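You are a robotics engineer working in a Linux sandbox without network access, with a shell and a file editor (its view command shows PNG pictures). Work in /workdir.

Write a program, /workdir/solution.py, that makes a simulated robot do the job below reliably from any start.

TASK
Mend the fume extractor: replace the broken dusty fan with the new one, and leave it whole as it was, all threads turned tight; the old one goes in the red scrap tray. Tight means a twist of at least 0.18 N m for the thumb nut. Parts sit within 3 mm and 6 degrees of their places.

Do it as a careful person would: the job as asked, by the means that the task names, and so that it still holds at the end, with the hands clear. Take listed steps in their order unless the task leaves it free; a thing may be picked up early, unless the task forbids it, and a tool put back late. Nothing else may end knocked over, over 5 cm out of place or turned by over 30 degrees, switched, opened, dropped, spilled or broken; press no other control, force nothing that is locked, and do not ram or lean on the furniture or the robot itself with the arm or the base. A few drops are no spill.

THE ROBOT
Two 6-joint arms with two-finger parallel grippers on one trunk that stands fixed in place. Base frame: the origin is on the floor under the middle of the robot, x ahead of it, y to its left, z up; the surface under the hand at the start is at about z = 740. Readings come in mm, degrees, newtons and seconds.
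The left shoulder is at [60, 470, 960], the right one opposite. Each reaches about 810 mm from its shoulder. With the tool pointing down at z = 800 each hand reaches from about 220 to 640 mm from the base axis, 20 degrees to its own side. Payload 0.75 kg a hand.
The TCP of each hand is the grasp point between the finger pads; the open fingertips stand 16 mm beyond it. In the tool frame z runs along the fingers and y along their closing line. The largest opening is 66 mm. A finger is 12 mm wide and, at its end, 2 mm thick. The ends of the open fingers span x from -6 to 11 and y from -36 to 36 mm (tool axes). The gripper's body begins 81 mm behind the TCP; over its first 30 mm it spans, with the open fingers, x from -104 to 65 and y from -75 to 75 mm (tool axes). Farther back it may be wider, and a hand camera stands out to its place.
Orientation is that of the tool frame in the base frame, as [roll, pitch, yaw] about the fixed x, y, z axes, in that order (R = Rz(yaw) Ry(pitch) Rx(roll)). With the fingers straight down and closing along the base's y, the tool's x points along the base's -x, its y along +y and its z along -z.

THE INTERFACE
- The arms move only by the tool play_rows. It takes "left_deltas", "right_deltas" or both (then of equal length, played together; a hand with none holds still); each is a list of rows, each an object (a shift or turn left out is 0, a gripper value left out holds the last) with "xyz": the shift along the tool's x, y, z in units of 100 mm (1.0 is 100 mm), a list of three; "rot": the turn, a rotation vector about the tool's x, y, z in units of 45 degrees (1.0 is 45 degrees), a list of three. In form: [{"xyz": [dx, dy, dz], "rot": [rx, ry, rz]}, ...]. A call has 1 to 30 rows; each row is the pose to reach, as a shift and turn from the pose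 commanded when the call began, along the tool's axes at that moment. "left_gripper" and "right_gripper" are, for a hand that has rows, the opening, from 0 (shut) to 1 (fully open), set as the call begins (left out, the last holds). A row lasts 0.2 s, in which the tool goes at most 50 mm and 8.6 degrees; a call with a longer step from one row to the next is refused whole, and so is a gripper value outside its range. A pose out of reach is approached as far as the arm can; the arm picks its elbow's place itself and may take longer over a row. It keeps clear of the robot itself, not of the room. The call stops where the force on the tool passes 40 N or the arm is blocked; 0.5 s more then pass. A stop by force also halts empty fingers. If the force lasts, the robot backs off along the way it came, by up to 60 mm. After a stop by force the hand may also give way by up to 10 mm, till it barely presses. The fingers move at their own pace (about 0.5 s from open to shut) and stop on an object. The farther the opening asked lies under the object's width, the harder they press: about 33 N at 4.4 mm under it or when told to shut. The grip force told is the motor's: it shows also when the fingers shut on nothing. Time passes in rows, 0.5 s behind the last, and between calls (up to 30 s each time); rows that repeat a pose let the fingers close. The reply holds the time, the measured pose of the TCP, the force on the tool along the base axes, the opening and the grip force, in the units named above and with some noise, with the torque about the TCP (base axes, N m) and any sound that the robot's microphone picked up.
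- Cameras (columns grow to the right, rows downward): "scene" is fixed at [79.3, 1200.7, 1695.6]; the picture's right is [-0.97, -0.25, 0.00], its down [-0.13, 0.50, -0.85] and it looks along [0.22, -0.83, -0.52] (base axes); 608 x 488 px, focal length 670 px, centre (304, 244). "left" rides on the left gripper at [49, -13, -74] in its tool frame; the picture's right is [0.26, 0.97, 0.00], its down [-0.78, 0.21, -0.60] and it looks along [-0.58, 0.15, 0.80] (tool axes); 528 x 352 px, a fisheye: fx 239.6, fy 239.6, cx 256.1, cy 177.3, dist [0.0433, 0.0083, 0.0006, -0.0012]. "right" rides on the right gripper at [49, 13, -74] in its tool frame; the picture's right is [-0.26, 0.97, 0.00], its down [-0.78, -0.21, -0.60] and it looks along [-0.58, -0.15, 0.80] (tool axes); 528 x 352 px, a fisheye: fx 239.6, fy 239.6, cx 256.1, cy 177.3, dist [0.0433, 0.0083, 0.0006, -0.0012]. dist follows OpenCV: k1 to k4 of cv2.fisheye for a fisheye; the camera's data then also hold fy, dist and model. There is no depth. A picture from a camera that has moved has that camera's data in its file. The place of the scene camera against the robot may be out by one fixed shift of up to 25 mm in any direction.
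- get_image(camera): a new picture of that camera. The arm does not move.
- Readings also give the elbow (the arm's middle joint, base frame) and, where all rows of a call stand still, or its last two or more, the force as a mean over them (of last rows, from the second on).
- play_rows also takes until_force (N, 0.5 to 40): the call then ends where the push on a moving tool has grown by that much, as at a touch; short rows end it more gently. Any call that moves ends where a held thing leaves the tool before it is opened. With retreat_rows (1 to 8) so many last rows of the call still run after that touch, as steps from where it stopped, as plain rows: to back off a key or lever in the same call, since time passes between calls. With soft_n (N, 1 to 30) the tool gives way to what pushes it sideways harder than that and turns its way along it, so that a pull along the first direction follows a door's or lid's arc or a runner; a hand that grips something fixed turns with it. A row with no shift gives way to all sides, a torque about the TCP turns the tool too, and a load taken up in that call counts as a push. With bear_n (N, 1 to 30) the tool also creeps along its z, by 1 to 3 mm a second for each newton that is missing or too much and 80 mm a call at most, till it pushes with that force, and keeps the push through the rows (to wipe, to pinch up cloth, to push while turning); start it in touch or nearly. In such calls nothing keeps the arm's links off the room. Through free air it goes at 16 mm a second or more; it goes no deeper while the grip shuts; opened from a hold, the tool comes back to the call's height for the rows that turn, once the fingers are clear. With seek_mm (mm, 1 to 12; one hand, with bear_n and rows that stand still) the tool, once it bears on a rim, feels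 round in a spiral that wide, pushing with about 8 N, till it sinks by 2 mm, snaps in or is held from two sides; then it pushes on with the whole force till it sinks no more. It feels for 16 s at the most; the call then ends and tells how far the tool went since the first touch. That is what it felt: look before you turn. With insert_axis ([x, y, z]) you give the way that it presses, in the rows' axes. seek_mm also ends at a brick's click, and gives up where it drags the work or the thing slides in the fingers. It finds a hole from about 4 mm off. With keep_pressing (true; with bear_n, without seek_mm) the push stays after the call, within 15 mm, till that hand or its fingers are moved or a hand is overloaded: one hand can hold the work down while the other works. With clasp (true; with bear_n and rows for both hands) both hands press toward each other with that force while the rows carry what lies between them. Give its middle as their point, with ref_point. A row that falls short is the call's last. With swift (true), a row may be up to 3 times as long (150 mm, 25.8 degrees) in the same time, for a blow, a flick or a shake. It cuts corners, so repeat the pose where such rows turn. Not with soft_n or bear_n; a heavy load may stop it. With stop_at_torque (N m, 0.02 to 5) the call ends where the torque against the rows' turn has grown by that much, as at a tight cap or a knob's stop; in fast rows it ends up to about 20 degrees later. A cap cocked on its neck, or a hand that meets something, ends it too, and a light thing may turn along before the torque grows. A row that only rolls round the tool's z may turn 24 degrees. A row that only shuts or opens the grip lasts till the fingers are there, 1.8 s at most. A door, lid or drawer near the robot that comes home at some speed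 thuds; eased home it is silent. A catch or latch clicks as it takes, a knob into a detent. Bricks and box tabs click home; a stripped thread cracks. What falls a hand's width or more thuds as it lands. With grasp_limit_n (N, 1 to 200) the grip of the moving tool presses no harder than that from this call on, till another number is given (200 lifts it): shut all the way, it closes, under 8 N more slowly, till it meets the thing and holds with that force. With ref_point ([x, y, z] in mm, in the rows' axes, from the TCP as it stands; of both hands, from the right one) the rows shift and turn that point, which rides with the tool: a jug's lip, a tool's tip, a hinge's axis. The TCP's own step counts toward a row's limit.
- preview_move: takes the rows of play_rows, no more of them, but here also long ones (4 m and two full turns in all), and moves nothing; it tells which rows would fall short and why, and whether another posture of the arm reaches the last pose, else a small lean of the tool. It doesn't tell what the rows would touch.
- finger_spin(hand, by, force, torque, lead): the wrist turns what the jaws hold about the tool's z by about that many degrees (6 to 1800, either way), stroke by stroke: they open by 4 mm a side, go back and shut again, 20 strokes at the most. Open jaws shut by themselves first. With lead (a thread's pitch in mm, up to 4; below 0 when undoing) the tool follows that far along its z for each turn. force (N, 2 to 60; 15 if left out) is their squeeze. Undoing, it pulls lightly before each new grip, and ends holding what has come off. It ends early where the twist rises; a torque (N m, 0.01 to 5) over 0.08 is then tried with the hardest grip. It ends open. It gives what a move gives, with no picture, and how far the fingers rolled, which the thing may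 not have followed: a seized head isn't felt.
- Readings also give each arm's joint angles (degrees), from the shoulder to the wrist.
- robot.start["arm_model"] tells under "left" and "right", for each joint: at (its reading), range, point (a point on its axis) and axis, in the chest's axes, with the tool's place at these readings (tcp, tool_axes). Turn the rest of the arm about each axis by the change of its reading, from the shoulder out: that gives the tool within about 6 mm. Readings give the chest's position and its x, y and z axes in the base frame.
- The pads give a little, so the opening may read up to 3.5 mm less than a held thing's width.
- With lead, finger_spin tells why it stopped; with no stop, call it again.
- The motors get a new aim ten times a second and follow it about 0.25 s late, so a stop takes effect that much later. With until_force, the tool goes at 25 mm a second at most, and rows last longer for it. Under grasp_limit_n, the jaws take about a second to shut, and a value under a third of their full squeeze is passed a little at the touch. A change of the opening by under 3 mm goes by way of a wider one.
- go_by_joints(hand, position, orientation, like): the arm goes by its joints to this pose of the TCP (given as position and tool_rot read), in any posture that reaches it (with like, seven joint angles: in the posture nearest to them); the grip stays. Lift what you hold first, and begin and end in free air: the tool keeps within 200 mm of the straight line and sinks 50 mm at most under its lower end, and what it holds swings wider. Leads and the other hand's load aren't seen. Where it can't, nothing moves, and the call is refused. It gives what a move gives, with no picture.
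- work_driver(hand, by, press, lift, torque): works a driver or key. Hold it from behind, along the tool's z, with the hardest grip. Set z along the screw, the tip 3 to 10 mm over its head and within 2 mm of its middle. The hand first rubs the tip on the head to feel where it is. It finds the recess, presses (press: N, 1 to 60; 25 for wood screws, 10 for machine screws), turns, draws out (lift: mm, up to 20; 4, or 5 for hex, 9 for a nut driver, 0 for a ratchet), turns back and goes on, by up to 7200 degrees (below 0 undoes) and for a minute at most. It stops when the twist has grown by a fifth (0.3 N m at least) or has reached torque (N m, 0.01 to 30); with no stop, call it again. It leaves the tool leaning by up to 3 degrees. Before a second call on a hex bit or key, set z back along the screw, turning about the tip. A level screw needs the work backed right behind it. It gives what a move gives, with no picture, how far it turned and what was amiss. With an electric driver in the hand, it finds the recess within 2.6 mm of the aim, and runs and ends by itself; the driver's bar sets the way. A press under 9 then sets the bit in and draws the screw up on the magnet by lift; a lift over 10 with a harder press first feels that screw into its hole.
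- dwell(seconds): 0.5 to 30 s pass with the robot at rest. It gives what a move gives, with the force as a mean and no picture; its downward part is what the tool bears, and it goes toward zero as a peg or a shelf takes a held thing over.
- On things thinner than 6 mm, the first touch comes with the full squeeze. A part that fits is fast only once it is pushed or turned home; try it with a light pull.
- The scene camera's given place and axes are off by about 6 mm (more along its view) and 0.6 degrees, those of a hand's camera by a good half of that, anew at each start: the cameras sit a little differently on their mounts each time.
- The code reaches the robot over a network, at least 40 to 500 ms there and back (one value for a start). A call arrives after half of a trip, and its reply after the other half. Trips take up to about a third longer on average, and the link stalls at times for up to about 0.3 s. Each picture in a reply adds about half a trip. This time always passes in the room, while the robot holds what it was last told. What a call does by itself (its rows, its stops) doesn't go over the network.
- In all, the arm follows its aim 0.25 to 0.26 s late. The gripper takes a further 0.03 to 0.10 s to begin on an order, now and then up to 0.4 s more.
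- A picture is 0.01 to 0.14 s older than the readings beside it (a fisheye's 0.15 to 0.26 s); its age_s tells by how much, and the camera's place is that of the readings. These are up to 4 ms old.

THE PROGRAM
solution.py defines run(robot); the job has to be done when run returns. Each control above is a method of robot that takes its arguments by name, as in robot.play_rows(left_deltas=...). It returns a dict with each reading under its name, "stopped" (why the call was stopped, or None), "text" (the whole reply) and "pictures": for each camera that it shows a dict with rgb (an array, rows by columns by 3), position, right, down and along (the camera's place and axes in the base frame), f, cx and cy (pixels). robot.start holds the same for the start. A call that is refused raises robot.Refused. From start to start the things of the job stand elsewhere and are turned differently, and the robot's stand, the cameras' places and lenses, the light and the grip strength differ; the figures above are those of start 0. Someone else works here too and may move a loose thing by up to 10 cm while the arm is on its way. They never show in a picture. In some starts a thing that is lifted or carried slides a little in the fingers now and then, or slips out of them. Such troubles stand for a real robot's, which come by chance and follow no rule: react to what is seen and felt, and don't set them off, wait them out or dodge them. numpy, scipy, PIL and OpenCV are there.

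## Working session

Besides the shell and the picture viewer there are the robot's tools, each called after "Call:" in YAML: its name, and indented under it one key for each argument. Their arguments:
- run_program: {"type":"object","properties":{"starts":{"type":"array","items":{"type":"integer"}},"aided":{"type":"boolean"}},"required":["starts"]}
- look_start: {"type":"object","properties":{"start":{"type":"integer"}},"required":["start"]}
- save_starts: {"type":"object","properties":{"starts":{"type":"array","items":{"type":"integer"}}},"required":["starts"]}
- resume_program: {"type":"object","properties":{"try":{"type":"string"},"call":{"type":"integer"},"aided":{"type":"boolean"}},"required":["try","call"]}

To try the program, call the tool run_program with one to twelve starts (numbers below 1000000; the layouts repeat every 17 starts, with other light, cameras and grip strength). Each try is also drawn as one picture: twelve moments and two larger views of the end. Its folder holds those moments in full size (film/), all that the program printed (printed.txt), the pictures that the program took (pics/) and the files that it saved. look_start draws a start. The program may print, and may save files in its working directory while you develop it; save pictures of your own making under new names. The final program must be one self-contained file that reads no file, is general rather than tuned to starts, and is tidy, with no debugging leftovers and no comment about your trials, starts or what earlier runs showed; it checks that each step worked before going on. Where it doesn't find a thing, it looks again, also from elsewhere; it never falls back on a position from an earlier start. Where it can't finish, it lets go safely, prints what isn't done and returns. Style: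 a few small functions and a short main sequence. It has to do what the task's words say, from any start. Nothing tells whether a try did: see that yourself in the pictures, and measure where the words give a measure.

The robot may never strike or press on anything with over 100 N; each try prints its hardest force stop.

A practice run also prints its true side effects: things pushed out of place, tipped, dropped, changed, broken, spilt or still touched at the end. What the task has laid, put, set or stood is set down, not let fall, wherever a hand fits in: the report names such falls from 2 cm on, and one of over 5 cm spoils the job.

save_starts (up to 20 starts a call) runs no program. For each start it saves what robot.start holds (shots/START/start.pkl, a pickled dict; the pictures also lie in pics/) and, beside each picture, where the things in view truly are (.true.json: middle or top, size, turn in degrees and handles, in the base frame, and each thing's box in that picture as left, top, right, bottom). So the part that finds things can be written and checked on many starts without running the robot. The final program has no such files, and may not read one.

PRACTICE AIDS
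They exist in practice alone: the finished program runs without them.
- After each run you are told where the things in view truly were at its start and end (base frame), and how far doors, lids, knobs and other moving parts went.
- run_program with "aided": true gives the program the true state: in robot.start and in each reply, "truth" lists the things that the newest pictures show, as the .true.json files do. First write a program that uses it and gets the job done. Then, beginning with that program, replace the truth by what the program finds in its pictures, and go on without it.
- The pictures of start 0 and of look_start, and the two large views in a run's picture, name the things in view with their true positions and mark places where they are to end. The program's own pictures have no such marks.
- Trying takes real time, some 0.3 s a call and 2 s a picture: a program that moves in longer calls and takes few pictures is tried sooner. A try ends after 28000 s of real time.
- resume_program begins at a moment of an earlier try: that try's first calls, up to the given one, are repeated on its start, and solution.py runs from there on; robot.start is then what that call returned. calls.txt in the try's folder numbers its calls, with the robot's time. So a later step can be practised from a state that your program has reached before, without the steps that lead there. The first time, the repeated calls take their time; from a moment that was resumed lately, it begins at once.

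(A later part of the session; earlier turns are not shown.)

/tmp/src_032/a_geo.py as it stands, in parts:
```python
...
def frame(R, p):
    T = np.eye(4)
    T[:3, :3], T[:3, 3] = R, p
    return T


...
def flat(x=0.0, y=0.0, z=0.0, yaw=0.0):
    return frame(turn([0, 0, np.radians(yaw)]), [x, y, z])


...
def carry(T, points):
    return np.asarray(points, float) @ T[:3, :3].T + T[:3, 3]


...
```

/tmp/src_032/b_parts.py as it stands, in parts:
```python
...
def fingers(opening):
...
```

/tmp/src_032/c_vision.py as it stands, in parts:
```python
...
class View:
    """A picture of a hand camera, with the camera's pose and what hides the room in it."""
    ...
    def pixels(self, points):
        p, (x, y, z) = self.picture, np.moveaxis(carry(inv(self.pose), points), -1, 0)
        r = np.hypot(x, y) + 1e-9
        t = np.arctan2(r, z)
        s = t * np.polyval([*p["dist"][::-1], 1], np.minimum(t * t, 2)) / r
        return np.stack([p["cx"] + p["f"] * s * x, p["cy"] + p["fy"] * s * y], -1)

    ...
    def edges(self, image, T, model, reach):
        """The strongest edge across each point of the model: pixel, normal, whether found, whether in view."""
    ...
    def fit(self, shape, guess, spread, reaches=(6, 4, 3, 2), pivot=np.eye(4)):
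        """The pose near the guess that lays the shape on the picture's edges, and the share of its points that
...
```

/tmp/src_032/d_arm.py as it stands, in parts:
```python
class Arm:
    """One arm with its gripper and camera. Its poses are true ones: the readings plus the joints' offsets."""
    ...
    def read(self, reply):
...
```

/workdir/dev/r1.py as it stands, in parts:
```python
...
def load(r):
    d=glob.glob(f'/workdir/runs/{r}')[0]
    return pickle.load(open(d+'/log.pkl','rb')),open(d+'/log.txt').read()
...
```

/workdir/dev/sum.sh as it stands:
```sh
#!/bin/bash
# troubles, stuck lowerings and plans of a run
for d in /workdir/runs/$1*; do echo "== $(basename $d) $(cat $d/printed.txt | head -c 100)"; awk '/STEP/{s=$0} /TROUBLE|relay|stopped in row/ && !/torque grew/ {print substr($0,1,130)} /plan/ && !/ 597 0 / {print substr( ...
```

Call:
run_program:
  starts: [62,74,75,76,77,78,80,81,82,83,84,85]
  aided: true

```text
start 62: the program ran to its end; ended at 1239 s after 809 calls; force stops 0; side effects: none; picture: runs/034_start62/film.png
truly, at the start (base frame, mm): extractor housing middle [396.0, -158.0, 789.0], turned -117.0 degrees; new fan middle [320.0, -370.0, 758.0], turned -52.0 degrees; carbon filter middle [396.0, -158.0, 805.0], turned -117.0 degrees; extractor grille middle [396.0, -158.0, 828.0], turned -117.0 degrees; thumb nut middle [424.0, -103.0, 829.0], turned -117.0 degrees; thumb nut middle [368.0, -213.0, 829.0], turned -117.0 degrees; scrap top [412.0, 91.0, 744.0], turned -95.0 degrees; red scrap tray middle [412.0, 91.0, 755.0], turned -95.0 degrees; green plug middle [434.0, 346.0, 746.0], turned -90.0 degrees
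truly, at the end (base frame, mm): extractor housing middle [396.0, -158.0, 789.0], turned -118.0 degrees; carbon filter middle [396.0, -157.0, 805.0], turned -118.0 degrees; extractor grille middle [396.0, -158.0, 828.0], turned -118.0 degrees; thumb nut middle [425.0, -103.0, 829.0], turned -148.0 degrees; thumb nut middle [366.0, -212.0, 829.0], turned -124.0 degrees; broken dusty fan middle [413.0, 92.0, 762.0], turned -95.0 degrees; scrap top [412.0, 91.0, 744.0], turned -95.0 degrees
The extractor is mended.

start 74: the program ran to its end; ended at 274 s after 177 calls; force stops 0; side effects: none; picture: runs/034_start74/film.png
truly, at the start (base frame, mm): extractor housing middle [297.0, -221.0, 789.0], turned -96.0 degrees; new fan middle [259.0, -406.0, 758.0], turned -165.0 degrees; carbon filter middle [297.0, -221.0, 805.0], turned -96.0 degrees; extractor grille middle [297.0, -221.0, 828.0], turned -96.0 degrees; thumb nut middle [303.0, -159.0, 829.0], turned -96.0 degrees; thumb nut middle [290.0, -283.0, 829.0], turned -96.0 degrees; scrap top [326.0, 75.0, 744.0], turned -71.0 degrees; red scrap tray middle [326.0, 75.0, 755.0], turned -71.0 degrees; leaflet middle [600.0, -263.0, 873.0], turned -85.0 degrees
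truly, at the end (base frame, mm): extractor housing middle [297.0, -221.0, 789.0], turned -96.0 degrees; new fan middle [259.0, -406.0, 758.0], turned -165.0 degrees; carbon filter middle [297.0, -221.0, 805.0], turned -96.0 degrees; extractor grille middle [297.0, -221.0, 828.0], turned -96.0 degrees; thumb nut middle [303.0, -159.0, 829.0], turned -96.0 degrees; thumb nut middle [290.0, -283.0, 829.0], turned -96.0 degrees; scrap top [326.0, 75.0, 744.0], turned -71.0 degrees; leaflet middle [600.0, -263.0, 873.0], turned -85.0 degrees; yellow plug middle [384.0, 460.0, 746.0], turned -90.0 degrees; red scrap tray middle [326.0, 75.0, 755.0], turned -71.0 degrees; green plug middle [384.0, 346.0, 746.0], turned -90.0 degrees
Could not find the parts: the extractor did not stay in view. Not done: find the parts; take off a thumb nut; take off a thumb nut; take off the grille; take off the filter; put the old fan in the tray; fit the new fan; fit the filter; fit the grille; fit a thumb nut; tighten a thumb nut; fit a thumb nut; tighten a thumb nut; leave the extractor in its place; draw the hand back.

start 75: the program ran to its end; ended at 1458 s after 791 calls; force stops 0; side effects: none; picture: runs/034_start75/film.png
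truly, at the start (base frame, mm): extractor housing middle [457.0, -153.0, 789.0], turned -95.0 degrees; new fan middle [367.0, -418.0, 758.0], turned 4.0 degrees; carbon filter middle [457.0, -153.0, 805.0], turned -95.0 degrees; extractor grille middle [457.0, -153.0, 828.0], turned -95.0 degrees; thumb nut middle [462.0, -91.0, 829.0], turned -95.0 degrees; thumb nut middle [451.0, -214.0, 829.0], turned -95.0 degrees; scrap top [320.0, 37.0, 744.0], turned -58.0 degrees; red scrap tray middle [320.0, 37.0, 755.0], turned -58.0 degrees; green plug middle [384.0, 346.0, 746.0], turned -90.0 degrees; leaflet middle [711.0, -241.0, 873.0], turned -94.0 degrees; yellow plug middle [384.0, 460.0, 746.0], turned -90.0 degrees
truly, at the end (base frame, mm): extractor housing middle [454.0, -155.0, 789.0], turned -95.0 degrees; carbon filter middle [453.0, -155.0, 805.0], turned -95.0 degrees; extractor grille middle [454.0, -154.0, 828.0], turned -95.0 degrees; thumb nut middle [459.0, -93.0, 829.0], turned -119.0 degrees; thumb nut middle [448.0, -216.0, 829.0], turned -130.0 degrees; broken dusty fan middle [320.0, 40.0, 762.0], turned -58.0 degrees; scrap top [320.0, 38.0, 744.0], turned -58.0 degrees; yellow plug middle [384.0, 460.0, 746.0], turned -90.0 degrees; green plug middle [384.0, 346.0, 746.0], turned -90.0 degrees
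The extractor is mended.

start 76: the program ran to its end; ended at 1639 s after 1067 calls; force stops 1, the hardest at 40 N; side effects: none; picture: runs/034_start76/film.png
truly, at the start (base frame, mm): extractor housing middle [324.0, -239.0, 789.0], turned -69.0 degrees; new fan middle [477.0, -376.0, 758.0], turned -55.0 degrees; carbon filter middle [324.0, -239.0, 805.0], turned -69.0 degrees; extractor grille middle [324.0, -239.0, 828.0], turned -69.0 degrees; thumb nut middle [302.0, -182.0, 829.0], turned -69.0 degrees; thumb nut middle [347.0, -297.0, 829.0], turned -69.0 degrees; scrap top [303.0, -35.0, 744.0], turned -91.0 degrees; red scrap tray middle [303.0, -35.0, 755.0], turned -91.0 degrees; leaflet middle [651.0, -72.0, 873.0], turned -85.0 degrees; safety goggles middle [680.0, -618.0, 777.0], turned -105.0 degrees
truly, at the end (base frame, mm): extractor housing middle [296.0, -231.0, 789.0], turned -67.0 degrees; new fan middle [296.0, -231.0, 772.0], turned 23.0 degrees; carbon filter middle [297.0, -230.0, 805.0], turned -67.0 degrees; extractor grille middle [296.0, -231.0, 828.0], turned -67.0 degrees; thumb nut middle [272.0, -174.0, 829.0], turned 161.0 degrees; thumb nut middle [321.0, -288.0, 829.0], turned -106.0 degrees; broken dusty fan middle [298.0, -30.0, 762.0], turned -91.0 degrees; scrap top [303.0, -35.0, 744.0], turned -91.0 degrees; yellow plug middle [334.0, 460.0, 746.0], turned -90.0 degrees; green plug middle [334.0, 346.0, 746.0], turned -90.0 degrees
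The extractor is mended.

start 77: the program ran to its end; ended at 1290 s after 845 calls; force stops 0; side effects: none; picture: runs/034_start77/film.png
truly, at the start (base frame, mm): extractor housing middle [391.0, -60.0, 789.0], turned -75.0 degrees; new fan middle [522.0, -307.0, 758.0], turned -161.0 degrees; carbon filter middle [391.0, -60.0, 805.0], turned -75.0 degrees; extractor grille middle [391.0, -60.0, 828.0], turned -75.0 degrees; thumb nut middle [375.0, 0.0, 829.0], turned -75.0 degrees; thumb nut middle [407.0, -119.0, 829.0], turned -75.0 degrees; scrap top [395.0, 143.0, 744.0], turned -66.0 degrees; red scrap tray middle [395.0, 143.0, 755.0], turned -66.0 degrees; green plug middle [434.0, 446.0, 746.0], turned -90.0 degrees; leaflet middle [716.0, -21.0, 873.0], turned -94.0 degrees
truly, at the end (base frame, mm): extractor housing middle [385.0, -64.0, 789.0], turned -73.0 degrees; carbon filter middle [385.0, -64.0, 805.0], turned -73.0 degrees; extractor grille middle [385.0, -63.0, 828.0], turned -73.0 degrees; thumb nut middle [367.0, -4.0, 829.0], turned -105.0 degrees; thumb nut middle [403.0, -123.0, 829.0], turned -91.0 degrees; broken dusty fan middle [396.0, 141.0, 762.0], turned -66.0 degrees; scrap top [395.0, 143.0, 744.0], turned -66.0 degrees; green plug middle [434.0, 446.0, 746.0], turned -90.0 degrees; red scrap tray middle [395.0, 143.0, 755.0], turned -66.0 degrees
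The extractor is mended.

start 78: the program ran to its end; ended at 1345 s after 908 calls; force stops 0; side effects: none; picture: runs/034_start78/film.png
truly, at the start (base frame, mm): extractor housing middle [448.0, -128.0, 789.0], turned -130.0 degrees; new fan middle [478.0, -426.0, 758.0], turned -59.0 degrees; carbon filter middle [448.0, -128.0, 805.0], turned -130.0 degrees; extractor grille middle [448.0, -128.0, 828.0], turned -130.0 degrees; thumb nut middle [487.0, -81.0, 829.0], turned -130.0 degrees; thumb nut middle [408.0, -176.0, 829.0], turned -130.0 degrees; scrap top [441.0, 95.0, 744.0], turned -111.0 degrees; red scrap tray middle [441.0, 95.0, 755.0], turned -111.0 degrees; green plug middle [434.0, 346.0, 746.0], turned -90.0 degrees; leaflet middle [746.0, -284.0, 873.0], turned -88.0 degrees
truly, at the end (base frame, mm): extractor housing middle [434.0, -138.0, 789.0], turned -131.0 degrees; carbon filter middle [434.0, -137.0, 805.0], turned -131.0 degrees; extractor grille middle [435.0, -137.0, 828.0], turned -130.0 degrees; thumb nut middle [475.0, -91.0, 829.0], turned 180.0 degrees; thumb nut middle [394.0, -185.0, 829.0], turned 151.0 degrees; broken dusty fan middle [444.0, 99.0, 762.0], turned -112.0 degrees; scrap top [441.0, 95.0, 744.0], turned -112.0 degrees
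The extractor is mended.

start 80: the program ran to its end; ended at 1607 s after 949 calls; force stops 0; side effects: none; picture: runs/034_start80/film.png
truly, at the start (base frame, mm): extractor housing middle [404.0, -114.0, 789.0], turned -81.0 degrees; new fan middle [461.0, -306.0, 758.0], turned 113.0 degrees; carbon filter middle [404.0, -114.0, 805.0], turned -81.0 degrees; extractor grille middle [404.0, -114.0, 828.0], turned -81.0 degrees; thumb nut middle [394.0, -52.0, 829.0], turned -81.0 degrees; thumb nut middle [414.0, -175.0, 829.0], turned -81.0 degrees; scrap top [406.0, 99.0, 744.0], turned -96.0 degrees; red scrap tray middle [406.0, 99.0, 755.0], turned -96.0 degrees; green plug middle [434.0, 346.0, 746.0], turned -90.0 degrees; leaflet middle [731.0, -117.0, 873.0], turned -84.0 degrees
truly, at the end (base frame, mm): extractor housing middle [405.0, -115.0, 789.0], turned -81.0 degrees; new fan middle [406.0, -115.0, 772.0], turned 99.0 degrees; carbon filter middle [406.0, -115.0, 805.0], turned -81.0 degrees; extractor grille middle [406.0, -115.0, 828.0], turned -81.0 degrees; thumb nut middle [395.0, -54.0, 829.0], turned -122.0 degrees; thumb nut middle [415.0, -176.0, 829.0], turned -102.0 degrees; broken dusty fan middle [407.0, 102.0, 762.0], turned -6.0 degrees; scrap top [406.0, 99.0, 744.0], turned -96.0 degrees; yellow plug middle [434.0, 460.0, 746.0], turned -90.0 degrees; green plug middle [434.0, 346.0, 746.0], turned -90.0 degrees
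The extractor is mended.

start 81: the program ran to its end; ended at 1324 s after 812 calls; force stops 0; side effects: none; picture: runs/034_start81/film.png
truly, at the start (base frame, mm): extractor housing middle [365.0, -137.0, 789.0], turned -68.0 degrees; new fan middle [488.0, -400.0, 758.0], turned -41.0 degrees; carbon filter middle [365.0, -137.0, 805.0], turned -68.0 degrees; extractor grille middle [365.0, -137.0, 828.0], turned -68.0 degrees; thumb nut middle [341.0, -79.0, 829.0], turned -68.0 degrees; thumb nut middle [388.0, -194.0, 829.0], turned -68.0 degrees; scrap top [456.0, 78.0, 744.0], turned -120.0 degrees; red scrap tray middle [456.0, 78.0, 755.0], turned -120.0 degrees; green plug middle [484.0, 396.0, 746.0], turned -90.0 degrees
truly, at the end (base frame, mm): extractor housing middle [364.0, -137.0, 789.0], turned -67.0 degrees; carbon filter middle [365.0, -137.0, 805.0], turned -67.0 degrees; extractor grille middle [365.0, -138.0, 828.0], turned -67.0 degrees; thumb nut middle [340.0, -80.0, 829.0], turned -100.0 degrees; thumb nut middle [388.0, -195.0, 829.0], turned -104.0 degrees; broken dusty fan middle [457.0, 76.0, 762.0], turned -30.0 degrees; scrap top [458.0, 78.0, 744.0], turned -120.0 degrees; green plug middle [484.0, 396.0, 746.0], turned -90.0 degrees
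The extractor is mended.

start 82: the program ran to its end; ended at 1454 s after 883 calls; force stops 0; side effects: none; picture: runs/034_start82/film.png
truly, at the start (base frame, mm): extractor housing middle [500.0, -86.0, 789.0], turned -92.0 degrees; new fan middle [397.0, -340.0, 758.0], turned 73.0 degrees; carbon filter middle [500.0, -86.0, 805.0], turned -92.0 degrees; extractor grille middle [500.0, -86.0, 828.0], turned -92.0 degrees; thumb nut middle [502.0, -24.0, 829.0], turned -92.0 degrees; thumb nut middle [498.0, -148.0, 829.0], turned -92.0 degrees; scrap top [493.0, 142.0, 744.0], turned -91.0 degrees; red scrap tray middle [493.0, 142.0, 755.0], turned -91.0 degrees; green plug middle [384.0, 396.0, 746.0], turned -90.0 degrees; leaflet middle [700.0, -110.0, 873.0], turned -83.0 degrees
truly, at the end (base frame, mm): extractor housing middle [498.0, -87.0, 789.0], turned -94.0 degrees; extractor grille middle [498.0, -86.0, 828.0], turned -94.0 degrees; thumb nut middle [503.0, -25.0, 829.0], turned -116.0 degrees; thumb nut middle [493.0, -149.0, 829.0], turned -127.0 degrees; broken dusty fan middle [493.0, 142.0, 762.0], turned -1.0 degrees; scrap top [493.0, 142.0, 744.0], turned -91.0 degrees
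The extractor is mended.

start 83: the program ran to its end; ended at 1490 s after 859 calls; force stops 0; side effects: none; picture: runs/034_start83/film.png
truly, at the start (base frame, mm): extractor housing middle [457.0, -225.0, 789.0], turned -79.0 degrees; new fan middle [406.0, -412.0, 758.0], turned -25.0 degrees; carbon filter middle [457.0, -225.0, 805.0], turned -79.0 degrees; extractor grille middle [457.0, -225.0, 828.0], turned -79.0 degrees; thumb nut middle [445.0, -164.0, 829.0], turned -79.0 degrees; thumb nut middle [468.0, -286.0, 829.0], turned -79.0 degrees; scrap top [455.0, 125.0, 744.0], turned -73.0 degrees; red scrap tray middle [455.0, 125.0, 755.0], turned -73.0 degrees; leaflet middle [690.0, -277.0, 873.0], turned -90.0 degrees; green plug middle [484.0, 346.0, 746.0], turned -90.0 degrees
truly, at the end (base frame, mm): extractor housing middle [450.0, -228.0, 789.0], turned -80.0 degrees; carbon filter middle [450.0, -227.0, 805.0], turned -80.0 degrees; extractor grille middle [450.0, -227.0, 828.0], turned -80.0 degrees; thumb nut middle [439.0, -167.0, 829.0], turned -98.0 degrees; thumb nut middle [460.0, -289.0, 829.0], turned -104.0 degrees; broken dusty fan middle [456.0, 126.0, 762.0], turned -73.0 degrees; scrap top [455.0, 125.0, 744.0], turned -73.0 degrees; yellow plug middle [484.0, 460.0, 746.0], turned -90.0 degrees; green plug middle [484.0, 346.0, 746.0], turned -90.0 degrees
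The extractor is mended.

start 84: the program ran to its end; ended at 1205 s after 754 calls; force stops 0; side effects: none; picture: runs/034_start84/film.png
truly, at the start (base frame, mm): extractor housing middle [320.0, -270.0, 789.0], turned -48.0 degrees; new fan middle [400.0, -507.0, 758.0], turned -71.0 degrees; carbon filter middle [320.0, -270.0, 805.0], turned -48.0 degrees; extractor grille middle [320.0, -270.0, 828.0], turned -48.0 degrees; thumb nut middle [278.0, -224.0, 829.0], turned -48.0 degrees; thumb nut middle [361.0, -316.0, 829.0], turned -48.0 degrees; scrap top [318.0, -29.0, 744.0], turned 57.0 degrees; red scrap tray middle [318.0, -29.0, 755.0], turned 57.0 degrees; leaflet middle [623.0, -130.0, 873.0], turned -97.0 degrees; green plug middle [334.0, 296.0, 746.0], turned -90.0 degrees
truly, at the end (base frame, mm): extractor housing middle [317.0, -272.0, 789.0], turned -47.0 degrees; new fan middle [318.0, -272.0, 772.0], turned -47.0 degrees; carbon filter middle [318.0, -272.0, 805.0], turned -47.0 degrees; extractor grille middle [317.0, -273.0, 828.0], turned -47.0 degrees; thumb nut middle [275.0, -227.0, 829.0], turned -71.0 degrees; thumb nut middle [359.0, -318.0, 829.0], turned -108.0 degrees; broken dusty fan middle [317.0, -29.0, 762.0], turned -33.0 degrees; scrap top [318.0, -29.0, 744.0], turned 57.0 degrees; yellow plug middle [334.0, 410.0, 746.0], turned -90.0 degrees; green plug middle [334.0, 296.0, 746.0], turned -90.0 degrees; wiring chart middle [644.0, 590.0, 906.0], turned -90.0 degrees
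The extractor is mended.

start 85: the program ran to its end; ended at 1372 s after 939 calls; force stops 0; side effects: none; picture: runs/034_start85/film.png
truly, at the start (base frame, mm): extractor housing middle [449.0, -167.0, 789.0], turned -81.0 degrees; new fan middle [275.0, -235.0, 758.0], turned 161.0 degrees; carbon filter middle [449.0, -167.0, 805.0], turned -81.0 degrees; extractor grille middle [449.0, -167.0, 828.0], turned -81.0 degrees; thumb nut middle [439.0, -105.0, 829.0], turned -81.0 degrees; thumb nut middle [458.0, -228.0, 829.0], turned -81.0 degrees; scrap top [375.0, 46.0, 744.0], turned -95.0 degrees; red scrap tray middle [375.0, 46.0, 755.0], turned -95.0 degrees; leaflet middle [657.0, -20.0, 873.0], turned -97.0 degrees; green plug middle [384.0, 396.0, 746.0], turned -90.0 degrees
truly, at the end (base frame, mm): extractor housing middle [443.0, -171.0, 789.0], turned -83.0 degrees; new fan middle [444.0, -171.0, 772.0], turned -174.0 degrees; carbon filter middle [444.0, -171.0, 805.0], turned -83.0 degrees; extractor grille middle [443.0, -172.0, 828.0], turned -83.0 degrees; thumb nut middle [436.0, -109.0, 829.0], turned -145.0 degrees; thumb nut middle [451.0, -233.0, 829.0], turned -99.0 degrees; broken dusty fan middle [377.0, 47.0, 762.0], turned -95.0 degrees; scrap top [375.0, 46.0, 744.0], turned -95.0 degrees; green plug middle [384.0, 396.0, 746.0], turned -90.0 degrees; yellow plug middle [384.0, 510.0, 746.0], turned -90.0 degrees
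The extractor is mended.
```

```bash
cd /workdir; head -60 runs/034_start74/log.txt | cut -c1-200; dev/sum.sh 034 30; python3 dev/clear.py 034
```

```text
[0] mount right [ 4.65  2.14 -9.18] 0.77
[0] mount left [ 3.1  -5.35 -4.22] 0.98
[0] STEP find the parts
[4] wall -664.00
[6]   see extractor [ 295.02 -188.18  810.16] 84 6 0.97; [ 295.01 -188.18  810.16] 84 6 0.97;
[9]   see extractor [ 292.05 -196.44  803.16] 82 5 0.97; [ 290.87 -205.33  802.3 ] 82 5 0.85;
[12]   see extractor [ 291.97 -193.11  805.57] 83 5 0.97; [ 293.13 -184.21  806.34] 83 5 0.83;
[12] calibrate [   2.34    1.35   -4.07   -4.04    6.34   -0.42  292.43 -205.86  817.07   86.59] 3.74 0.17
[15]   see extractor [ 295.47 -207.58  816.65] 87 1 0.96; [ 295.47 -207.58  816.65] 87 1 0.96;
[15] calibrate [   2.53    0.5    -3.38   -4.32    6.36   -3.21  289.57 -208.6   818.26   89.89] 8.55 1.29
[18]   see extractor [ 288.88 -201.06  817.41] 90 0 0.95; [ 288.89 -210.07  817.41] 90 0 0.85;
[18] calibrate [   2.21   -0.92   -0.64   -4.03    5.18   -1.95  282.99 -216.58  813.04   88.27] 32.01 9.63
[21]   see extractor [ 276.7  -213.35  812.6 ] 88 0 0.94; [ 276.93 -204.28  812.48] 88 1 0.85;
[21] calibrate [   2.07   -0.68   -0.09   -3.85    4.5    -2.15  281.57 -215.96  809.12   88.29] 60.24 11.96
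[25]   see extractor [ 284.78 -222.88  808.82] 88 0 0.86; [ 285.02 -213.88  808.94] 88 1 0.73;
[25] calibrate [   2.01   -1.41    0.3    -3.9     4.93   -0.74  281.01 -220.82  811.29   86.83] 89.30 13.47
[25] TROUBLE the extractor did not stay in view
[33] wall -768.00
[36]   see extractor [ 281.39 -220.86  811.28] 87 0 0.98; [ 281.92 -211.87  811.18] 87 0 0.83;
[39]   see extractor [ 282.05 -219.21  811.43] 87 0 0.97; [ 282.05 -219.21  811.43] 87 0 0.97;
[42]   see extractor [ 281.48 -219.26  811.39] 87 0 0.97; [ 281.48 -219.26  811.39] 87 0 0.97;
[42] calibrate [   2.18    1.43   -4.04   -3.99    6.21   -0.11  294.02 -204.65  817.46   86.36] 3.01 0.16
[45]   see extractor [ 296.64 -208.14  815.59] 87 1 0.96; [ 297.2  -199.11  815.57] 87 1 0.81;
[45] calibrate [   2.27   -0.41   -2.39   -4.24    6.41   -1.89  287.78 -213.06  818.42   88.4 ] 15.24 2.51
[48]   see extractor [ 285.87 -206.93  818.26] 88 0 0.94; [ 285.64 -215.92  818.22] 88 0 0.86;
[48] calibrate [   1.86   -1.5    -0.45   -3.95    5.66   -2.17  282.36 -218.14  815.32   88.17] 33.57 7.27
[51]   see extractor [ 276.93 -216.17  815.25] 88 0 0.95; [ 277.2  -207.1   815.09] 88 0 0.85;
[51] calibrate [   1.77   -1.21   -0.36   -3.77    5.34   -2.73  281.6  -216.69  813.29   88.55] 54.00 9.91
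[55]   see extractor [ 285.38 -223.95  813.2 ] 89 0 0.86; [ 285.58 -214.96  813.22] 89 0 0.75;
[55] calibrate [   1.06   -1.7     0.57   -3.86    4.98   -0.93  283.73 -224.09  811.75   86.06] 89.24 12.46
[55] TROUBLE the extractor did not stay in view
[63] wall -772.00
[66]   see extractor [ 284.23 -225.59  811.5 ] 86 0 0.98; [ 284.88 -216.62  811.57] 86 0 0.82;
[69]   see extractor [ 284.82 -224.07  811.84] 86 0 0.97; [ 284.82 -224.07  811.84] 86 0 0.97;
[72]   see extractor [ 284.2  -224.51  811.41] 86 0 0.98; [ 284.2  -224.51  811.41] 86 0 0.97;
[72] calibrate [   2.22    1.47   -4.13   -4.07    6.33   -0.12  294.08 -205.44  817.42   86.39] 3.08 0.16
[75]   see extractor [ 296.72 -208.39  815.72] 87 1 0.96; [ 296.72 -208.39  815.72] 87 1 0.96;
[75] calibrate [   2.33   -0.07   -2.78   -4.32    6.48   -2.16  288.85 -212.08  818.37   88.71] 13.16 2.15
[78]   see extractor [ 286.98 -205.26  818.13] 89 0 0.95; [ 286.81 -214.26  818.11] 89 0 0.86;
[78] calibrate [   1.92   -1.34   -0.63   -3.99    5.68   -2.31  282.75 -217.86  815.24   88.35] 34.53 8.62
[81]   see extractor [ 276.92 -215.28  815.11] 88 0 0.94; [ 277.14 -206.22  815.  ] 88 0 0.84;
[81] calibrate [   1.81   -1.05   -0.37   -3.78    5.2    -2.76  281.76 -216.58  812.38   88.6 ] 58.54 10.90
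[85]   see extractor [ 285.66 -223.86  812.11] 89 0 0.87; [ 285.88 -214.87  812.16] 89 1 0.74;
[85] calibrate [   1.11   -1.54    0.36   -3.9     5.03   -1.33  283.96 -223.65  811.69   86.55] 93.52 12.56
[85] TROUBLE the extractor did not stay in view
[93] wall -768.00
[96]   see extractor [ 284.87 -224.72  811.64] 86 0 0.98; [ 285.45 -215.75  811.68] 86 0 0.83;
[99]   see extractor [ 285.25 -222.86  812.07] 86 0 0.97; [ 285.25 -222.86  812.07] 86 0 0.97;
[102]   see extractor [ 284.93 -223.54  811.95] 86 0 0.97; [ 284.93 -223.54  811.96] 86 0 0.97;
[102] calibrate [   2.21    1.44   -4.05   -4.04    6.21   -0.07  294.41 -205.22  817.48   86.3 ] 2.97 0.16
[105]   see extractor [ 296.88 -208.32  815.5 ] 87 0 0.96; [ 296.88 -208.32  815.49] 87 0 0.96;
[105] calibrate [   2.3    -0.13   -2.58   -4.28    6.34   -1.75  288.96 -212.48  817.98   88.29] 14.53 2.34
[108]   see extractor [ 286.66 -206.2   817.34] 88 0 0.95; [ 286.41 -215.2   817.31] 88 0 0.87;
[108] calibrate [   1.79   -1.82   -0.11   -3.99    5.64   -1.92  281.86 -220.35  815.42   87.85] 33.87 7.48
[111]   see extractor [ 276.21 -217.76  815.44] 88 0 0.95; [ 276.5  -208.68  815.27] 88 0 0.84;
[111] calibrate [   1.72   -1.42    0.02   -3.79    5.18   -2.53  281.12 -218.37  812.68   88.29] 56.65 10.43
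[115]   see extractor [ 284.53 -225.57  812.7 ] 88 0 0.87; [ 284.8  -216.58  812.78] 88 0 0.75;
[115] calibrate [   1.01   -1.97    0.71   -3.91    5.1    -1.26  283.52 -225.52  812.56   86.38] 89.67 12.58
[115] TROUBLE the extractor did not stay in view
[123] wall -772.00
== 034_start62 The extractor is mended.
[358] relay
   stuck 0 unsettled 5
== 034_start74 Could not find the parts: the extractor did not stay in view. Not done: find the parts; take off a t
[25] TROUBLE the extractor did not stay in view
[55] TROUBLE the extractor did not stay in view
[85] TROUBLE the extractor did not stay in view
[115] TROUBLE the extractor did not stay in view
[145] TROUBLE the extractor did not stay in view
[175] TROUBLE the extractor did not stay in view
   stuck 0 unsettled 0
== 034_start75 The extractor is mended.
   stuck 0 unsettled 7
== 034_start76 The extractor is mended.
[330] TROUBLE the right hand was stopped: something is under it
[360]   >> play_rows ['stops so far: 1, the hardest at 40 N', 'stopped in row 1 (right hand): the force on the tool passed its lim
[361] TROUBLE the fingers missed the filter
[424] TROUBLE the right hand was stopped: something is under it
[447] TROUBLE the right hand was stopped: something is under it
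[470] TROUBLE the right hand was stopped: something is under it
[777]   >> play_rows ['stops so far: 1, the hardest at 40 N', 'stopped in row 14 (right hand): the held thing left the tool; the c
[778] TROUBLE the thumb nut slipped out of the fingers
[813] TROUBLE the thumb nut is not where it was
[849] TROUBLE the thumb nut is not where it was
   stuck 2 unsettled 0
== 034_start77 The extractor is mended.
[397] plan old fan 597 16 roll -2.40 8.28 [396.3  141.53 768
   stuck 4 unsettled 8
== 034_start78 The extractor is mended.
[251] TROUBLE the hand did not get to the thumb nut
[420] relay
[597]   >> play_rows ['stopped in row 21 (right hand): the held thing left the tool; the commanded pose is now the measured one']
[598] TROUBLE the grille slipped out of the fingers
   stuck 0 unsettled 4
== 034_start80 The extractor is mended.
[352] TROUBLE the hand did not get to the filter
[406] relay
   stuck 7 unsettled 7
== 034_start81 The extractor is mended.
[361] relay
   stuck 1 unsettled 4
== 034_start82 The extractor is mended.
[62] plan extractor 597 8 roll 13.75 13.47 [ 442.39 -147.37 
[390] relay
[458]   >> play_rows ['stopped in row 17 (left hand): the held thing left the tool; the commanded pose is now the measured one']
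[459] TROUBLE the old fan slipped out of the fingers
[869] plan extractor 597 32 roll 18.52 18.09 [506.91 -85.95 
   stuck 0 unsettled 1
== 034_start83 The extractor is mended.
[363] relay
[376] plan old fan 597 8 roll -23.79 -10.10 [312.    80.   7
[429] TROUBLE the old fan is not where it was
   stuck 0 unsettled 1
== 034_start84 The extractor is mended.
[388] TROUBLE the new fan is not where it was
   stuck 0 unsettled 1
== 034_start85 The extractor is mended.
[376] plan old fan 597 8 roll -16.42 20.80 [376.67  47.15 76
[641] TROUBLE the thumb nut did not go into its place
   stuck 2 unsettled 11
034_start78 extractor housing 53 -> 54 [ 448. -129.  789.] moved [-23. -18.   0.] | hand [ 446.  -126.9  839.5] [-23.2 -19.    0.4] w 23.0 
034_start78 extractor housing 900 -> 901 [ 417. -152.  789.] moved [17. 14.  0.] | hand [ 417.2 -148.6  841.8] [17.8 14.9 -0.2] w 23.0 
034_start82 extractor housing 71 -> 72 [500. -86. 789.] moved [-64. -57.   0.] | hand [501.4 -94.2 840.5] [-64.4 -57.8  -0.1] w 23.0 
034_start82 extractor housing 875 -> 876 [ 435. -142.  789.] moved [63. 55.  0.] | hand [ 438.5 -159.8  836.1] [61.5 57.3 -0.7] w 23.0 
034_start83 broken dusty fan 426 -> 427 [312.  80. 758.] moved [ 6. 30.  0.] | hand [ 284.3 -451.9 1053.6] [0. 0. 0.] w 48.6 left
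034_start84 new fan 385 -> 386 [ 400. -507.  758.] moved [89. -7.  0.] | hand [ 400.9 -507.6  880.7] [ -2.1   0.7 -64. ] w 48.8 
empty 790 [864.3 870.4 873.6 878.2 881.1] [('034_start82', 57), ('034_start76', 552), ('034_start76', 511), ('034_start85', 377)]
nut 100 [835.4 840.4 872.9 877.5 880.1] [('034_start82', 876), ('034_start82', 72), ('034_start76', 891), ('034_start78', 165)]
fan 35 [894.  894.4 895.5 898.5 902.6] [('034_start76', 497), ('034_start76', 525), ('034_start85', 387), ('034_start82', 412)]
filter 27 [875.4 876.4 879.9 883.6 886.6] [('034_start76', 559), ('034_start76', 393), ('034_start83', 347), ('034_start85', 352)]
```

```bash
cd /workdir; grep -h "mount right" runs/0{28,31,32,33,34}_*/log.txt | cut -c5- | sort -t']' -k2 | head -12; cat > /tmp/m.py <<'E'
import pickle,sys,glob,numpy as np,cv2
src=''.join(open(f'/workdir/src/{n}').read() for n in('a_geo.py','b_parts.py','c_vision.py','d_arm.py'))
note=lambda *a:print(*a);exec(src)
np.set_printoptions(precision=2,suppress=True,linewidth=200)
st,C=pickle.load(open(glob.glob(f'/workdir/runs/{sys.argv[1]}*')[0]+'/calls.pkl','rb'))
class R: start=st
arm=Arm(R,'right');pic=st['pictures']['right']
axes = Rotation.from_matrix(np.transpose([pic[k] for k in ("right", "down", "along")])).as_matrix()
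view = View(pic, inv(arm.pose) @ frame(axes, pic["position"]))
res=[view.fit(fingers(arm.opening), flat(x, y, z), (4, 4, 4, .1, .1, .1), (6, 4, 2, 2)) for x in (-5, 0, 5) for y in (-4, 0, 4) for z in (-4, 0, 4)]
for T,q in sorted(res,key=lambda r:-r[1]): print(T[:3,3],round(q,2))
T=max(res,key=lambda r:r[1])[0]
im=cv2.resize(pic['rgb'],None,fx=2.5,fy=2.5,interpolation=cv2.INTER_CUBIC).copy()
for TT,c in((T,(255,0,0)),(np.eye(4),(0,255,0))):
  for u,v in view.pixels(carry(TT,fingers(arm.opening).edges[:,:3])): cv2.circle(im,(int((u+.5)*2.5),int((v+.5)*2.5)),1,c,-1)
cv2.imwrite('/tmp/a.png',im[...,::-1])
E
python3 /tmp/m.py 034_start74
```

```text
mount right [ 2.54 -4.44 -2.35] 0.74
mount right [ 4.65  2.14 -9.18] 0.77
mount right [-1.29  0.26  0.65] 0.89
mount right [2.89 0.97 0.04] 0.89
mount right [2.89 0.97 0.04] 0.89
mount right [-0.55  0.08  1.9 ] 0.90
mount right [-1.76 -1.39 -1.69] 0.90
mount right [-3.59  1.7   4.24] 0.90
mount right [-4.5  -3.04  4.51] 0.90
mount right [-4.5  -3.04  4.51] 0.90
mount right [ 1.3  -0.21 -0.53] 0.93
mount right [ 1.3  -0.21 -0.53] 0.93
mount right [ 4.65  2.14 -9.18] 0.7738095238095238
[ 4.65  2.14 -9.18] 0.77
[ 2.72 -0.43 -0.82] 0.73
[ 2.72 -0.43 -0.58] 0.73
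[ 2.79 -0.4  -1.14] 0.73
[ 2.76 -0.41 -0.86] 0.73
[ 2.71 -0.43 -0.52] 0.73
[ 2.35 -0.31 -3.71] 0.68
[0.98 4.31 5.14] 0.65
[0.93 4.29 5.49] 0.65
[1.08 4.35 3.7 ] 0.61
[0.61 4.43 0.52] 0.57
[-3.31  1.87  0.73] 0.56
[ 0.76  4.44 -0.3 ] 0.56
[-3.33  1.92  0.1 ] 0.55
[-3.77  1.94 -2.28] 0.52
[-3.91  1.98 -2.77] 0.51
[-0.22 -3.26  1.94] 0.48
[-0.29 -3.29  2.44] 0.48
[-0.25 -3.22  2.42] 0.48
[ 1.58 -2.37  3.56] 0.46
[ 1.17 -2.85  5.62] 0.45
[-3.11 -4.12 -4.47] 0.36
[-3.22 -4.11 -5.35] 0.35
[-3.28 -4.12 -5.1 ] 0.35
[-5.74 -0.52  6.81] 0.33
[-5.62  2.88  4.58] 0.3
[ 3.69 -4.03 -0.49] 0.21
```

```bash
cd /workdir; head -24 runs/034_start76/log.txt | cut -c1-170; sed -n '/^\[27[0-9]\]/,/^\[5[3-9][0-9]\]/p' runs/034_start76/log.txt | cut -c1-200
```

```text
[0] mount right [ 2.54 -4.44 -2.35] 0.74
[0] mount left [-3.07  1.74 -1.75] 0.98
[0] STEP find the parts
[4] wall -796.00
[6]   see extractor [ 322.72 -246.14  816.68] -68 2 0.97; [ 326.12 -254.48  816.64] -68 1 0.84;
[9]   see extractor [ 326.26 -242.99  817.23] -68 2 0.98; [ 325.91 -243.13  817.4 ] -68 1 0.88;
[12]   see extractor [ 325.42 -243.28  817.03] -68 2 0.99; [ 325.42 -243.28  817.03] -68 2 0.99;
[12] calibrate [  -0.24   -1.11    0.76    0.42   -1.18    0.01  327.8  -240.34  820.43  -68.16] 0.19 0.05
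[15]   see extractor [ 326.15 -241.89  820.69] -68 0 0.96; [ 326.15 -241.89  820.69] -68 0 0.96;
[15] calibrate [  -0.07   -1.73    1.17    0.13   -0.84    2.89  326.34 -244.64  821.74  -70.73] 2.38 1.12
[18]   see extractor [ 326.32 -241.98  822.78] -71 0 0.97; [ 326.32 -241.98  822.78] -71 0 0.97;
[18] calibrate [  -0.21   -1.65    1.59    0.37   -1.26    3.1   325.4  -244.5   819.65  -71.12] 10.58 3.04
[21]   see extractor [ 324.39 -240.62  820.26] -71 1 0.97; [ 327.28 -249.13  820.19] -71 1 0.85;
[21] calibrate [  -0.23   -1.11    1.31    0.4    -1.39    2.77  326.15 -242.63  817.98  -70.87] 25.30 6.12
[25]   see extractor [ 323.33 -245.03  818.29] -71 0 0.89; [ 320.38 -236.51  818.39] -71 0 0.79;
[25] calibrate [  -0.2    -1.23    1.1     0.35   -1.05    2.88  326.34 -243.16  819.72  -70.92] 36.86 7.45
[28]   see new fan [ 471.7  -389.01  760.44] 32 1 0.72; [ 472.67 -389.58  759.2 ] 32 1 0.70;
[31]   see new fan [ 479.28 -379.44  765.32] 32 1 0.76; [ 503.85 -364.41  764.82] 31 3 0.36;
[34]   see scrap tray [310.23 -32.02 768.22] 87 0 0.72; [310.24 -32.03 768.22] 87 0 0.72;
[37]   see scrap tray [307.73 -36.54 768.22] 87 0 0.94; [307.73 -36.54 768.22] 87 0 0.94;
[37] STEP take off a thumb nut
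[40]   see extractor [ 327.18 -242.69  820.02] -71 0 0.90; [ 327.18 -242.69  820.02] -71 0 0.90;
[47]   see thumb nut [ 343.65 -298.96  835.86] -71 1 0.98; [ 343.63 -298.93  835.85] -69 1 0.97;
[48]   grip at [ 0.03 -0.22  0.13] [ 0.26 -0.04  0.23 -0.21 -0.23  0.14]
```

View /tmp/a.png

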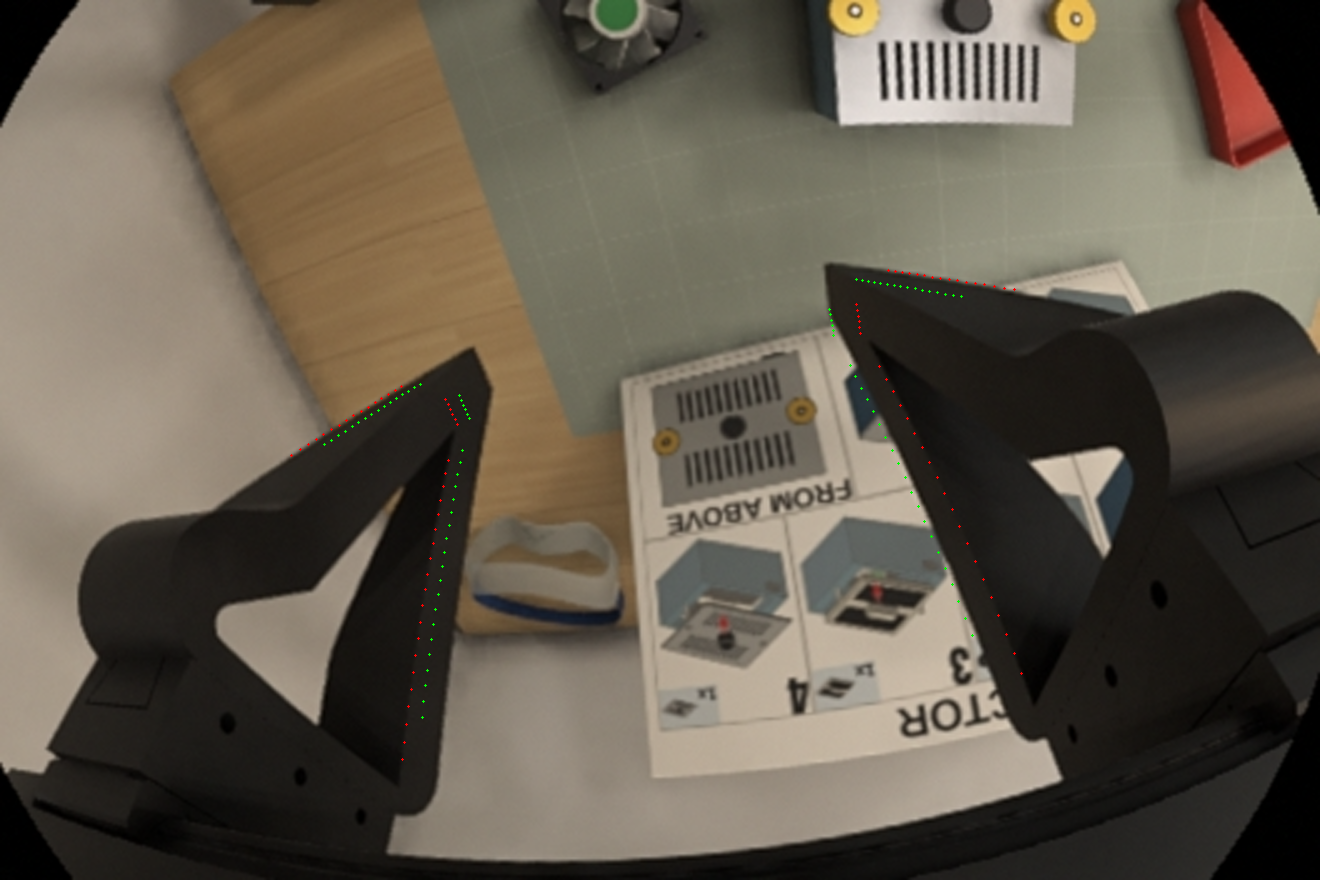

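Call:
save_starts:
  starts: [100,101,102,103,104,105,106,107,108,109,110,111,112,113,114,115,116,117,118,119]

```text
shots/100: start.pkl, pics/000_scene.true.json, pics/000_right.true.json, pics/000_left.true.json
shots/101: start.pkl, pics/000_scene.true.json, pics/000_right.true.json, pics/000_left.true.json
shots/102: start.pkl, pics/000_scene.true.json, pics/000_right.true.json, pics/000_left.true.json
shots/103: start.pkl, pics/000_scene.true.json, pics/000_right.true.json, pics/000_left.true.json
shots/104: start.pkl, pics/000_scene.true.json, pics/000_right.true.json, pics/000_left.true.json
shots/105: start.pkl, pics/000_scene.true.json, pics/000_right.true.json, pics/000_left.true.json
shots/106: start.pkl, pics/000_scene.true.json, pics/000_right.true.json, pics/000_left.true.json
shots/107: start.pkl, pics/000_scene.true.json, pics/000_right.true.json, pics/000_left.true.json
shots/108: start.pkl, pics/000_scene.true.json, pics/000_right.true.json, pics/000_left.true.json
shots/109: start.pkl, pics/000_scene.true.json, pics/000_right.true.json, pics/000_left.true.json
shots/110: start.pkl, pics/000_scene.true.json, pics/000_right.true.json, pics/000_left.true.json
shots/111: start.pkl, pics/000_scene.true.json, pics/000_right.true.json, pics/000_left.true.json
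shots/112: start.pkl, pics/000_scene.true.json, pics/000_right.true.json, pics/000_left.true.json
shots/113: start.pkl, pics/000_scene.true.json, pics/000_right.true.json, pics/000_left.true.json
shots/114: start.pkl, pics/000_scene.true.json, pics/000_right.true.json, pics/000_left.true.json
shots/115: start.pkl, pics/000_scene.true.json, pics/000_right.true.json, pics/000_left.true.json
shots/116: start.pkl, pics/000_scene.true.json, pics/000_right.true.json, pics/000_left.true.json
shots/117: start.pkl, pics/000_scene.true.json, pics/000_right.true.json, pics/000_left.true.json
shots/118: start.pkl, pics/000_scene.true.json, pics/000_right.true.json, pics/000_left.true.json
shots/119: start.pkl, pics/000_scene.true.json, pics/000_right.true.json, pics/000_left.true.json
```

Call:
save_starts:
  starts: [120,121,122,123,124,125,126,127,128,129,130,131,132,133,134,135,136,137,138,139]

```text
shots/120: start.pkl, pics/000_scene.true.json, pics/000_right.true.json, pics/000_left.true.json
shots/121: start.pkl, pics/000_scene.true.json, pics/000_right.true.json, pics/000_left.true.json
shots/122: start.pkl, pics/000_scene.true.json, pics/000_right.true.json, pics/000_left.true.json
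shots/123: start.pkl, pics/000_scene.true.json, pics/000_right.true.json, pics/000_left.true.json
shots/124: start.pkl, pics/000_scene.true.json, pics/000_right.true.json, pics/000_left.true.json
shots/125: start.pkl, pics/000_scene.true.json, pics/000_right.true.json, pics/000_left.true.json
shots/126: start.pkl, pics/000_scene.true.json, pics/000_right.true.json, pics/000_left.true.json
shots/127: start.pkl, pics/000_scene.true.json, pics/000_right.true.json, pics/000_left.true.json
shots/128: start.pkl, pics/000_scene.true.json, pics/000_right.true.json, pics/000_left.true.json
shots/129: start.pkl, pics/000_scene.true.json, pics/000_right.true.json, pics/000_left.true.json
shots/130: start.pkl, pics/000_scene.true.json, pics/000_right.true.json, pics/000_left.true.json
shots/131: start.pkl, pics/000_scene.true.json, pics/000_right.true.json, pics/000_left.true.json
shots/132: start.pkl, pics/000_scene.true.json, pics/000_right.true.json, pics/000_left.true.json
shots/133: start.pkl, pics/000_scene.true.json, pics/000_right.true.json, pics/000_left.true.json
shots/134: start.pkl, pics/000_scene.true.json, pics/000_right.true.json, pics/000_left.true.json
shots/135: start.pkl, pics/000_scene.true.json, pics/000_right.true.json, pics/000_left.true.json
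shots/136: start.pkl, pics/000_scene.true.json, pics/000_right.true.json, pics/000_left.true.json
shots/137: start.pkl, pics/000_scene.true.json, pics/000_right.true.json, pics/000_left.true.json
shots/138: start.pkl, pics/000_scene.true.json, pics/000_right.true.json, pics/000_left.true.json
shots/139: start.pkl, pics/000_scene.true.json, pics/000_right.true.json, pics/000_left.true.json
```

Call:
save_starts:
  starts: [140,141,142,143,144,145,146,147,148,149,150,151,152,153,154,155,156,157,158,159]

```text
shots/140: start.pkl, pics/000_scene.true.json, pics/000_right.true.json, pics/000_left.true.json
shots/141: start.pkl, pics/000_scene.true.json, pics/000_right.true.json, pics/000_left.true.json
shots/142: start.pkl, pics/000_scene.true.json, pics/000_right.true.json, pics/000_left.true.json
shots/143: start.pkl, pics/000_scene.true.json, pics/000_right.true.json, pics/000_left.true.json
shots/144: start.pkl, pics/000_scene.true.json, pics/000_right.true.json, pics/000_left.true.json
shots/145: start.pkl, pics/000_scene.true.json, pics/000_right.true.json, pics/000_left.true.json
shots/146: start.pkl, pics/000_scene.true.json, pics/000_right.true.json, pics/000_left.true.json
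shots/147: start.pkl, pics/000_scene.true.json, pics/000_right.true.json, pics/000_left.true.json
shots/148: start.pkl, pics/000_scene.true.json, pics/000_right.true.json, pics/000_left.true.json
shots/149: start.pkl, pics/000_scene.true.json, pics/000_right.true.json, pics/000_left.true.json
shots/150: start.pkl, pics/000_scene.true.json, pics/000_right.true.json, pics/000_left.true.json
shots/151: start.pkl, pics/000_scene.true.json, pics/000_right.true.json, pics/000_left.true.json
shots/152: start.pkl, pics/000_scene.true.json, pics/000_right.true.json, pics/000_left.true.json
shots/153: start.pkl, pics/000_scene.true.json, pics/000_right.true.json, pics/000_left.true.json
shots/154: start.pkl, pics/000_scene.true.json, pics/000_right.true.json, pics/000_left.true.json
shots/155: start.pkl, pics/000_scene.true.json, pics/000_right.true.json, pics/000_left.true.json
shots/156: start.pkl, pics/000_scene.true.json, pics/000_right.true.json, pics/000_left.true.json
shots/157: start.pkl, pics/000_scene.true.json, pics/000_right.true.json, pics/000_left.true.json
shots/158: start.pkl, pics/000_scene.true.json, pics/000_right.true.json, pics/000_left.true.json
shots/159: start.pkl, pics/000_scene.true.json, pics/000_right.true.json, pics/000_left.true.json
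```

```bash
cd /workdir; ls shots | wc -l; nproc
```

```text
77
2
```

```bash
cd /workdir; cat > dev/mount.py <<'E'
import pickle,sys,glob,time,numpy as np,cv2
src=''.join(open(f'/workdir/src/{n}').read() for n in('a_geo.py','b_parts.py','c_vision.py','d_arm.py'))
note=lambda *a:None;exec(src)
np.set_printoptions(precision=2,suppress=True,linewidth=200)
S={}
for f in glob.glob('/workdir/shots/*/start.pkl'): S[int(f.split('/')[-2])]=pickle.load(open(f,'rb'))
for f in sorted(glob.glob('/workdir/runs/0[23]*/calls.pkl')):
    s=int(f.split('start')[1].split('/')[0])
    if s not in S:
        st=pickle.load(open(f,'rb'))[0]
        if st['time_s']==0: S[s]=st
pickle.dump(S,open('/tmp/starts.pkl','wb'));print(len(S))
E
python3 dev/mount.py; cat > dev/mount.py <<'E'
import pickle,sys,glob,time,numpy as np,cv2
src=''.join(open(f'/workdir/src/{n}').read() for n in('a_geo.py','b_parts.py','c_vision.py','d_arm.py'))
note=lambda *a:None;exec(src)
np.set_printoptions(precision=2,suppress=True,linewidth=200)
S=pickle.load(open('/tmp/starts.pkl','rb'))
Arm.find_camera=lambda s,p:None
def contrast(self,model,shifts):
    shade=np.log(self.rgb.mean(2)+8)
    outer,inner=(map_coordinates(shade,np.moveaxis(self.pixels(shifts[:,None]+model[:,:3]+side*model[:,3:6]),-1,0)[::-1],order=1) for side in(1.2,-1.2))
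    return np.clip(outer-inner,0,.7).mean(1)
out=[]
for s in sorted(S):
  for h in('right','left'):
    class R: start=S[s]
    arm=Arm(R,h);pic=S[s]['pictures'][h]
    axes = Rotation.from_matrix(np.transpose([pic[k] for k in ("right", "down", "along")])).as_matrix()
    view = View(pic, inv(arm.pose) @ frame(axes, pic["position"]));sh=fingers(arm.opening)
    T0,q0=max((view.fit(sh, flat(x, y, z), (4, 4, 4, .1, .1, .1), (6, 4, 2, 2)) for x in (-5, 0, 5) for y in (-4, 0, 4) for z in (-4, 0, 4)),key=lambda m:m[1])
    t=time.time();shifts=np.array(list(product(np.arange(-15,16,1.5),repeat=3)));c=contrast(view,sh.edges,shifts)
    T,q=view.fit(sh,flat(*shifts[c.argmax()]),(4, 4, 4, .1, .1, .1), (6, 4, 2, 2));t=time.time()-t
    out.append((s,h,*T[:3,3],q,c.max(),norm(T[:3,3]-shifts[c.argmax()]),norm((T-T0)[:3,3])))
    if q<.88 or out[-1][-1]>.5: print(s,h,'old',T0[:3,3],round(q0,2),'coarse',shifts[c.argmax()],round(c.max(),2),'new',T[:3,3],round(q,2),round(t,2))
A=np.array([o[2:] for o in out]);print(np.percentile(A,[0,1,16,50,84,99,100],axis=0))
E
python3 dev/mount.py
```

```text
127
2 right old [-6.07 -0.25 -0.79] 0.86 coarse [-6.   0.  -1.5] 0.65 new [-6.07 -0.25 -0.76] 0.85 0.17
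43 right old [-1.76 -1.39 -1.69] 0.9 coarse [-1.5 -1.5 -1.5] 0.68 new [-1.78 -1.41 -1.74] 0.87 0.17
74 right old [ 4.65  2.14 -9.18] 0.77 coarse [-1.5  1.5 10.5] 0.68 new [-1.64  1.83 10.07] 1.0 0.23
76 right old [ 2.54 -4.44 -2.35] 0.74 coarse [ 1.5 -6.  -1.5] 0.64 new [ 0.58 -6.76  1.08] 0.94 0.17
82 left old [-8.28 -1.39  6.98] 0.99 coarse [-9.  -1.5  9. ] 0.65 new [-8.42 -1.36  7.62] 0.99 0.17
136 right old [-1.01  2.18  2.96] 0.88 coarse [-1.5  1.5  3. ] 0.68 new [-1.02  2.18  3.03] 0.87 0.25
[[-9.07 -6.76 -8.03  0.85  0.6   0.15  0.  ]
 [-6.82 -6.04 -6.66  0.88  0.61  0.26  0.  ]
 [-3.1  -2.74 -2.98  0.94  0.66  0.67  0.02]
 [-0.32 -0.42  0.2   0.98  0.68  1.15  0.05]
 [ 2.74  1.57  4.52  1.    0.7   2.    0.13]
 [ 6.52  4.12 10.23  1.    0.7   3.08  0.55]
 [ 6.94  4.97 13.57  1.    0.7   4.02 20.25]]
```

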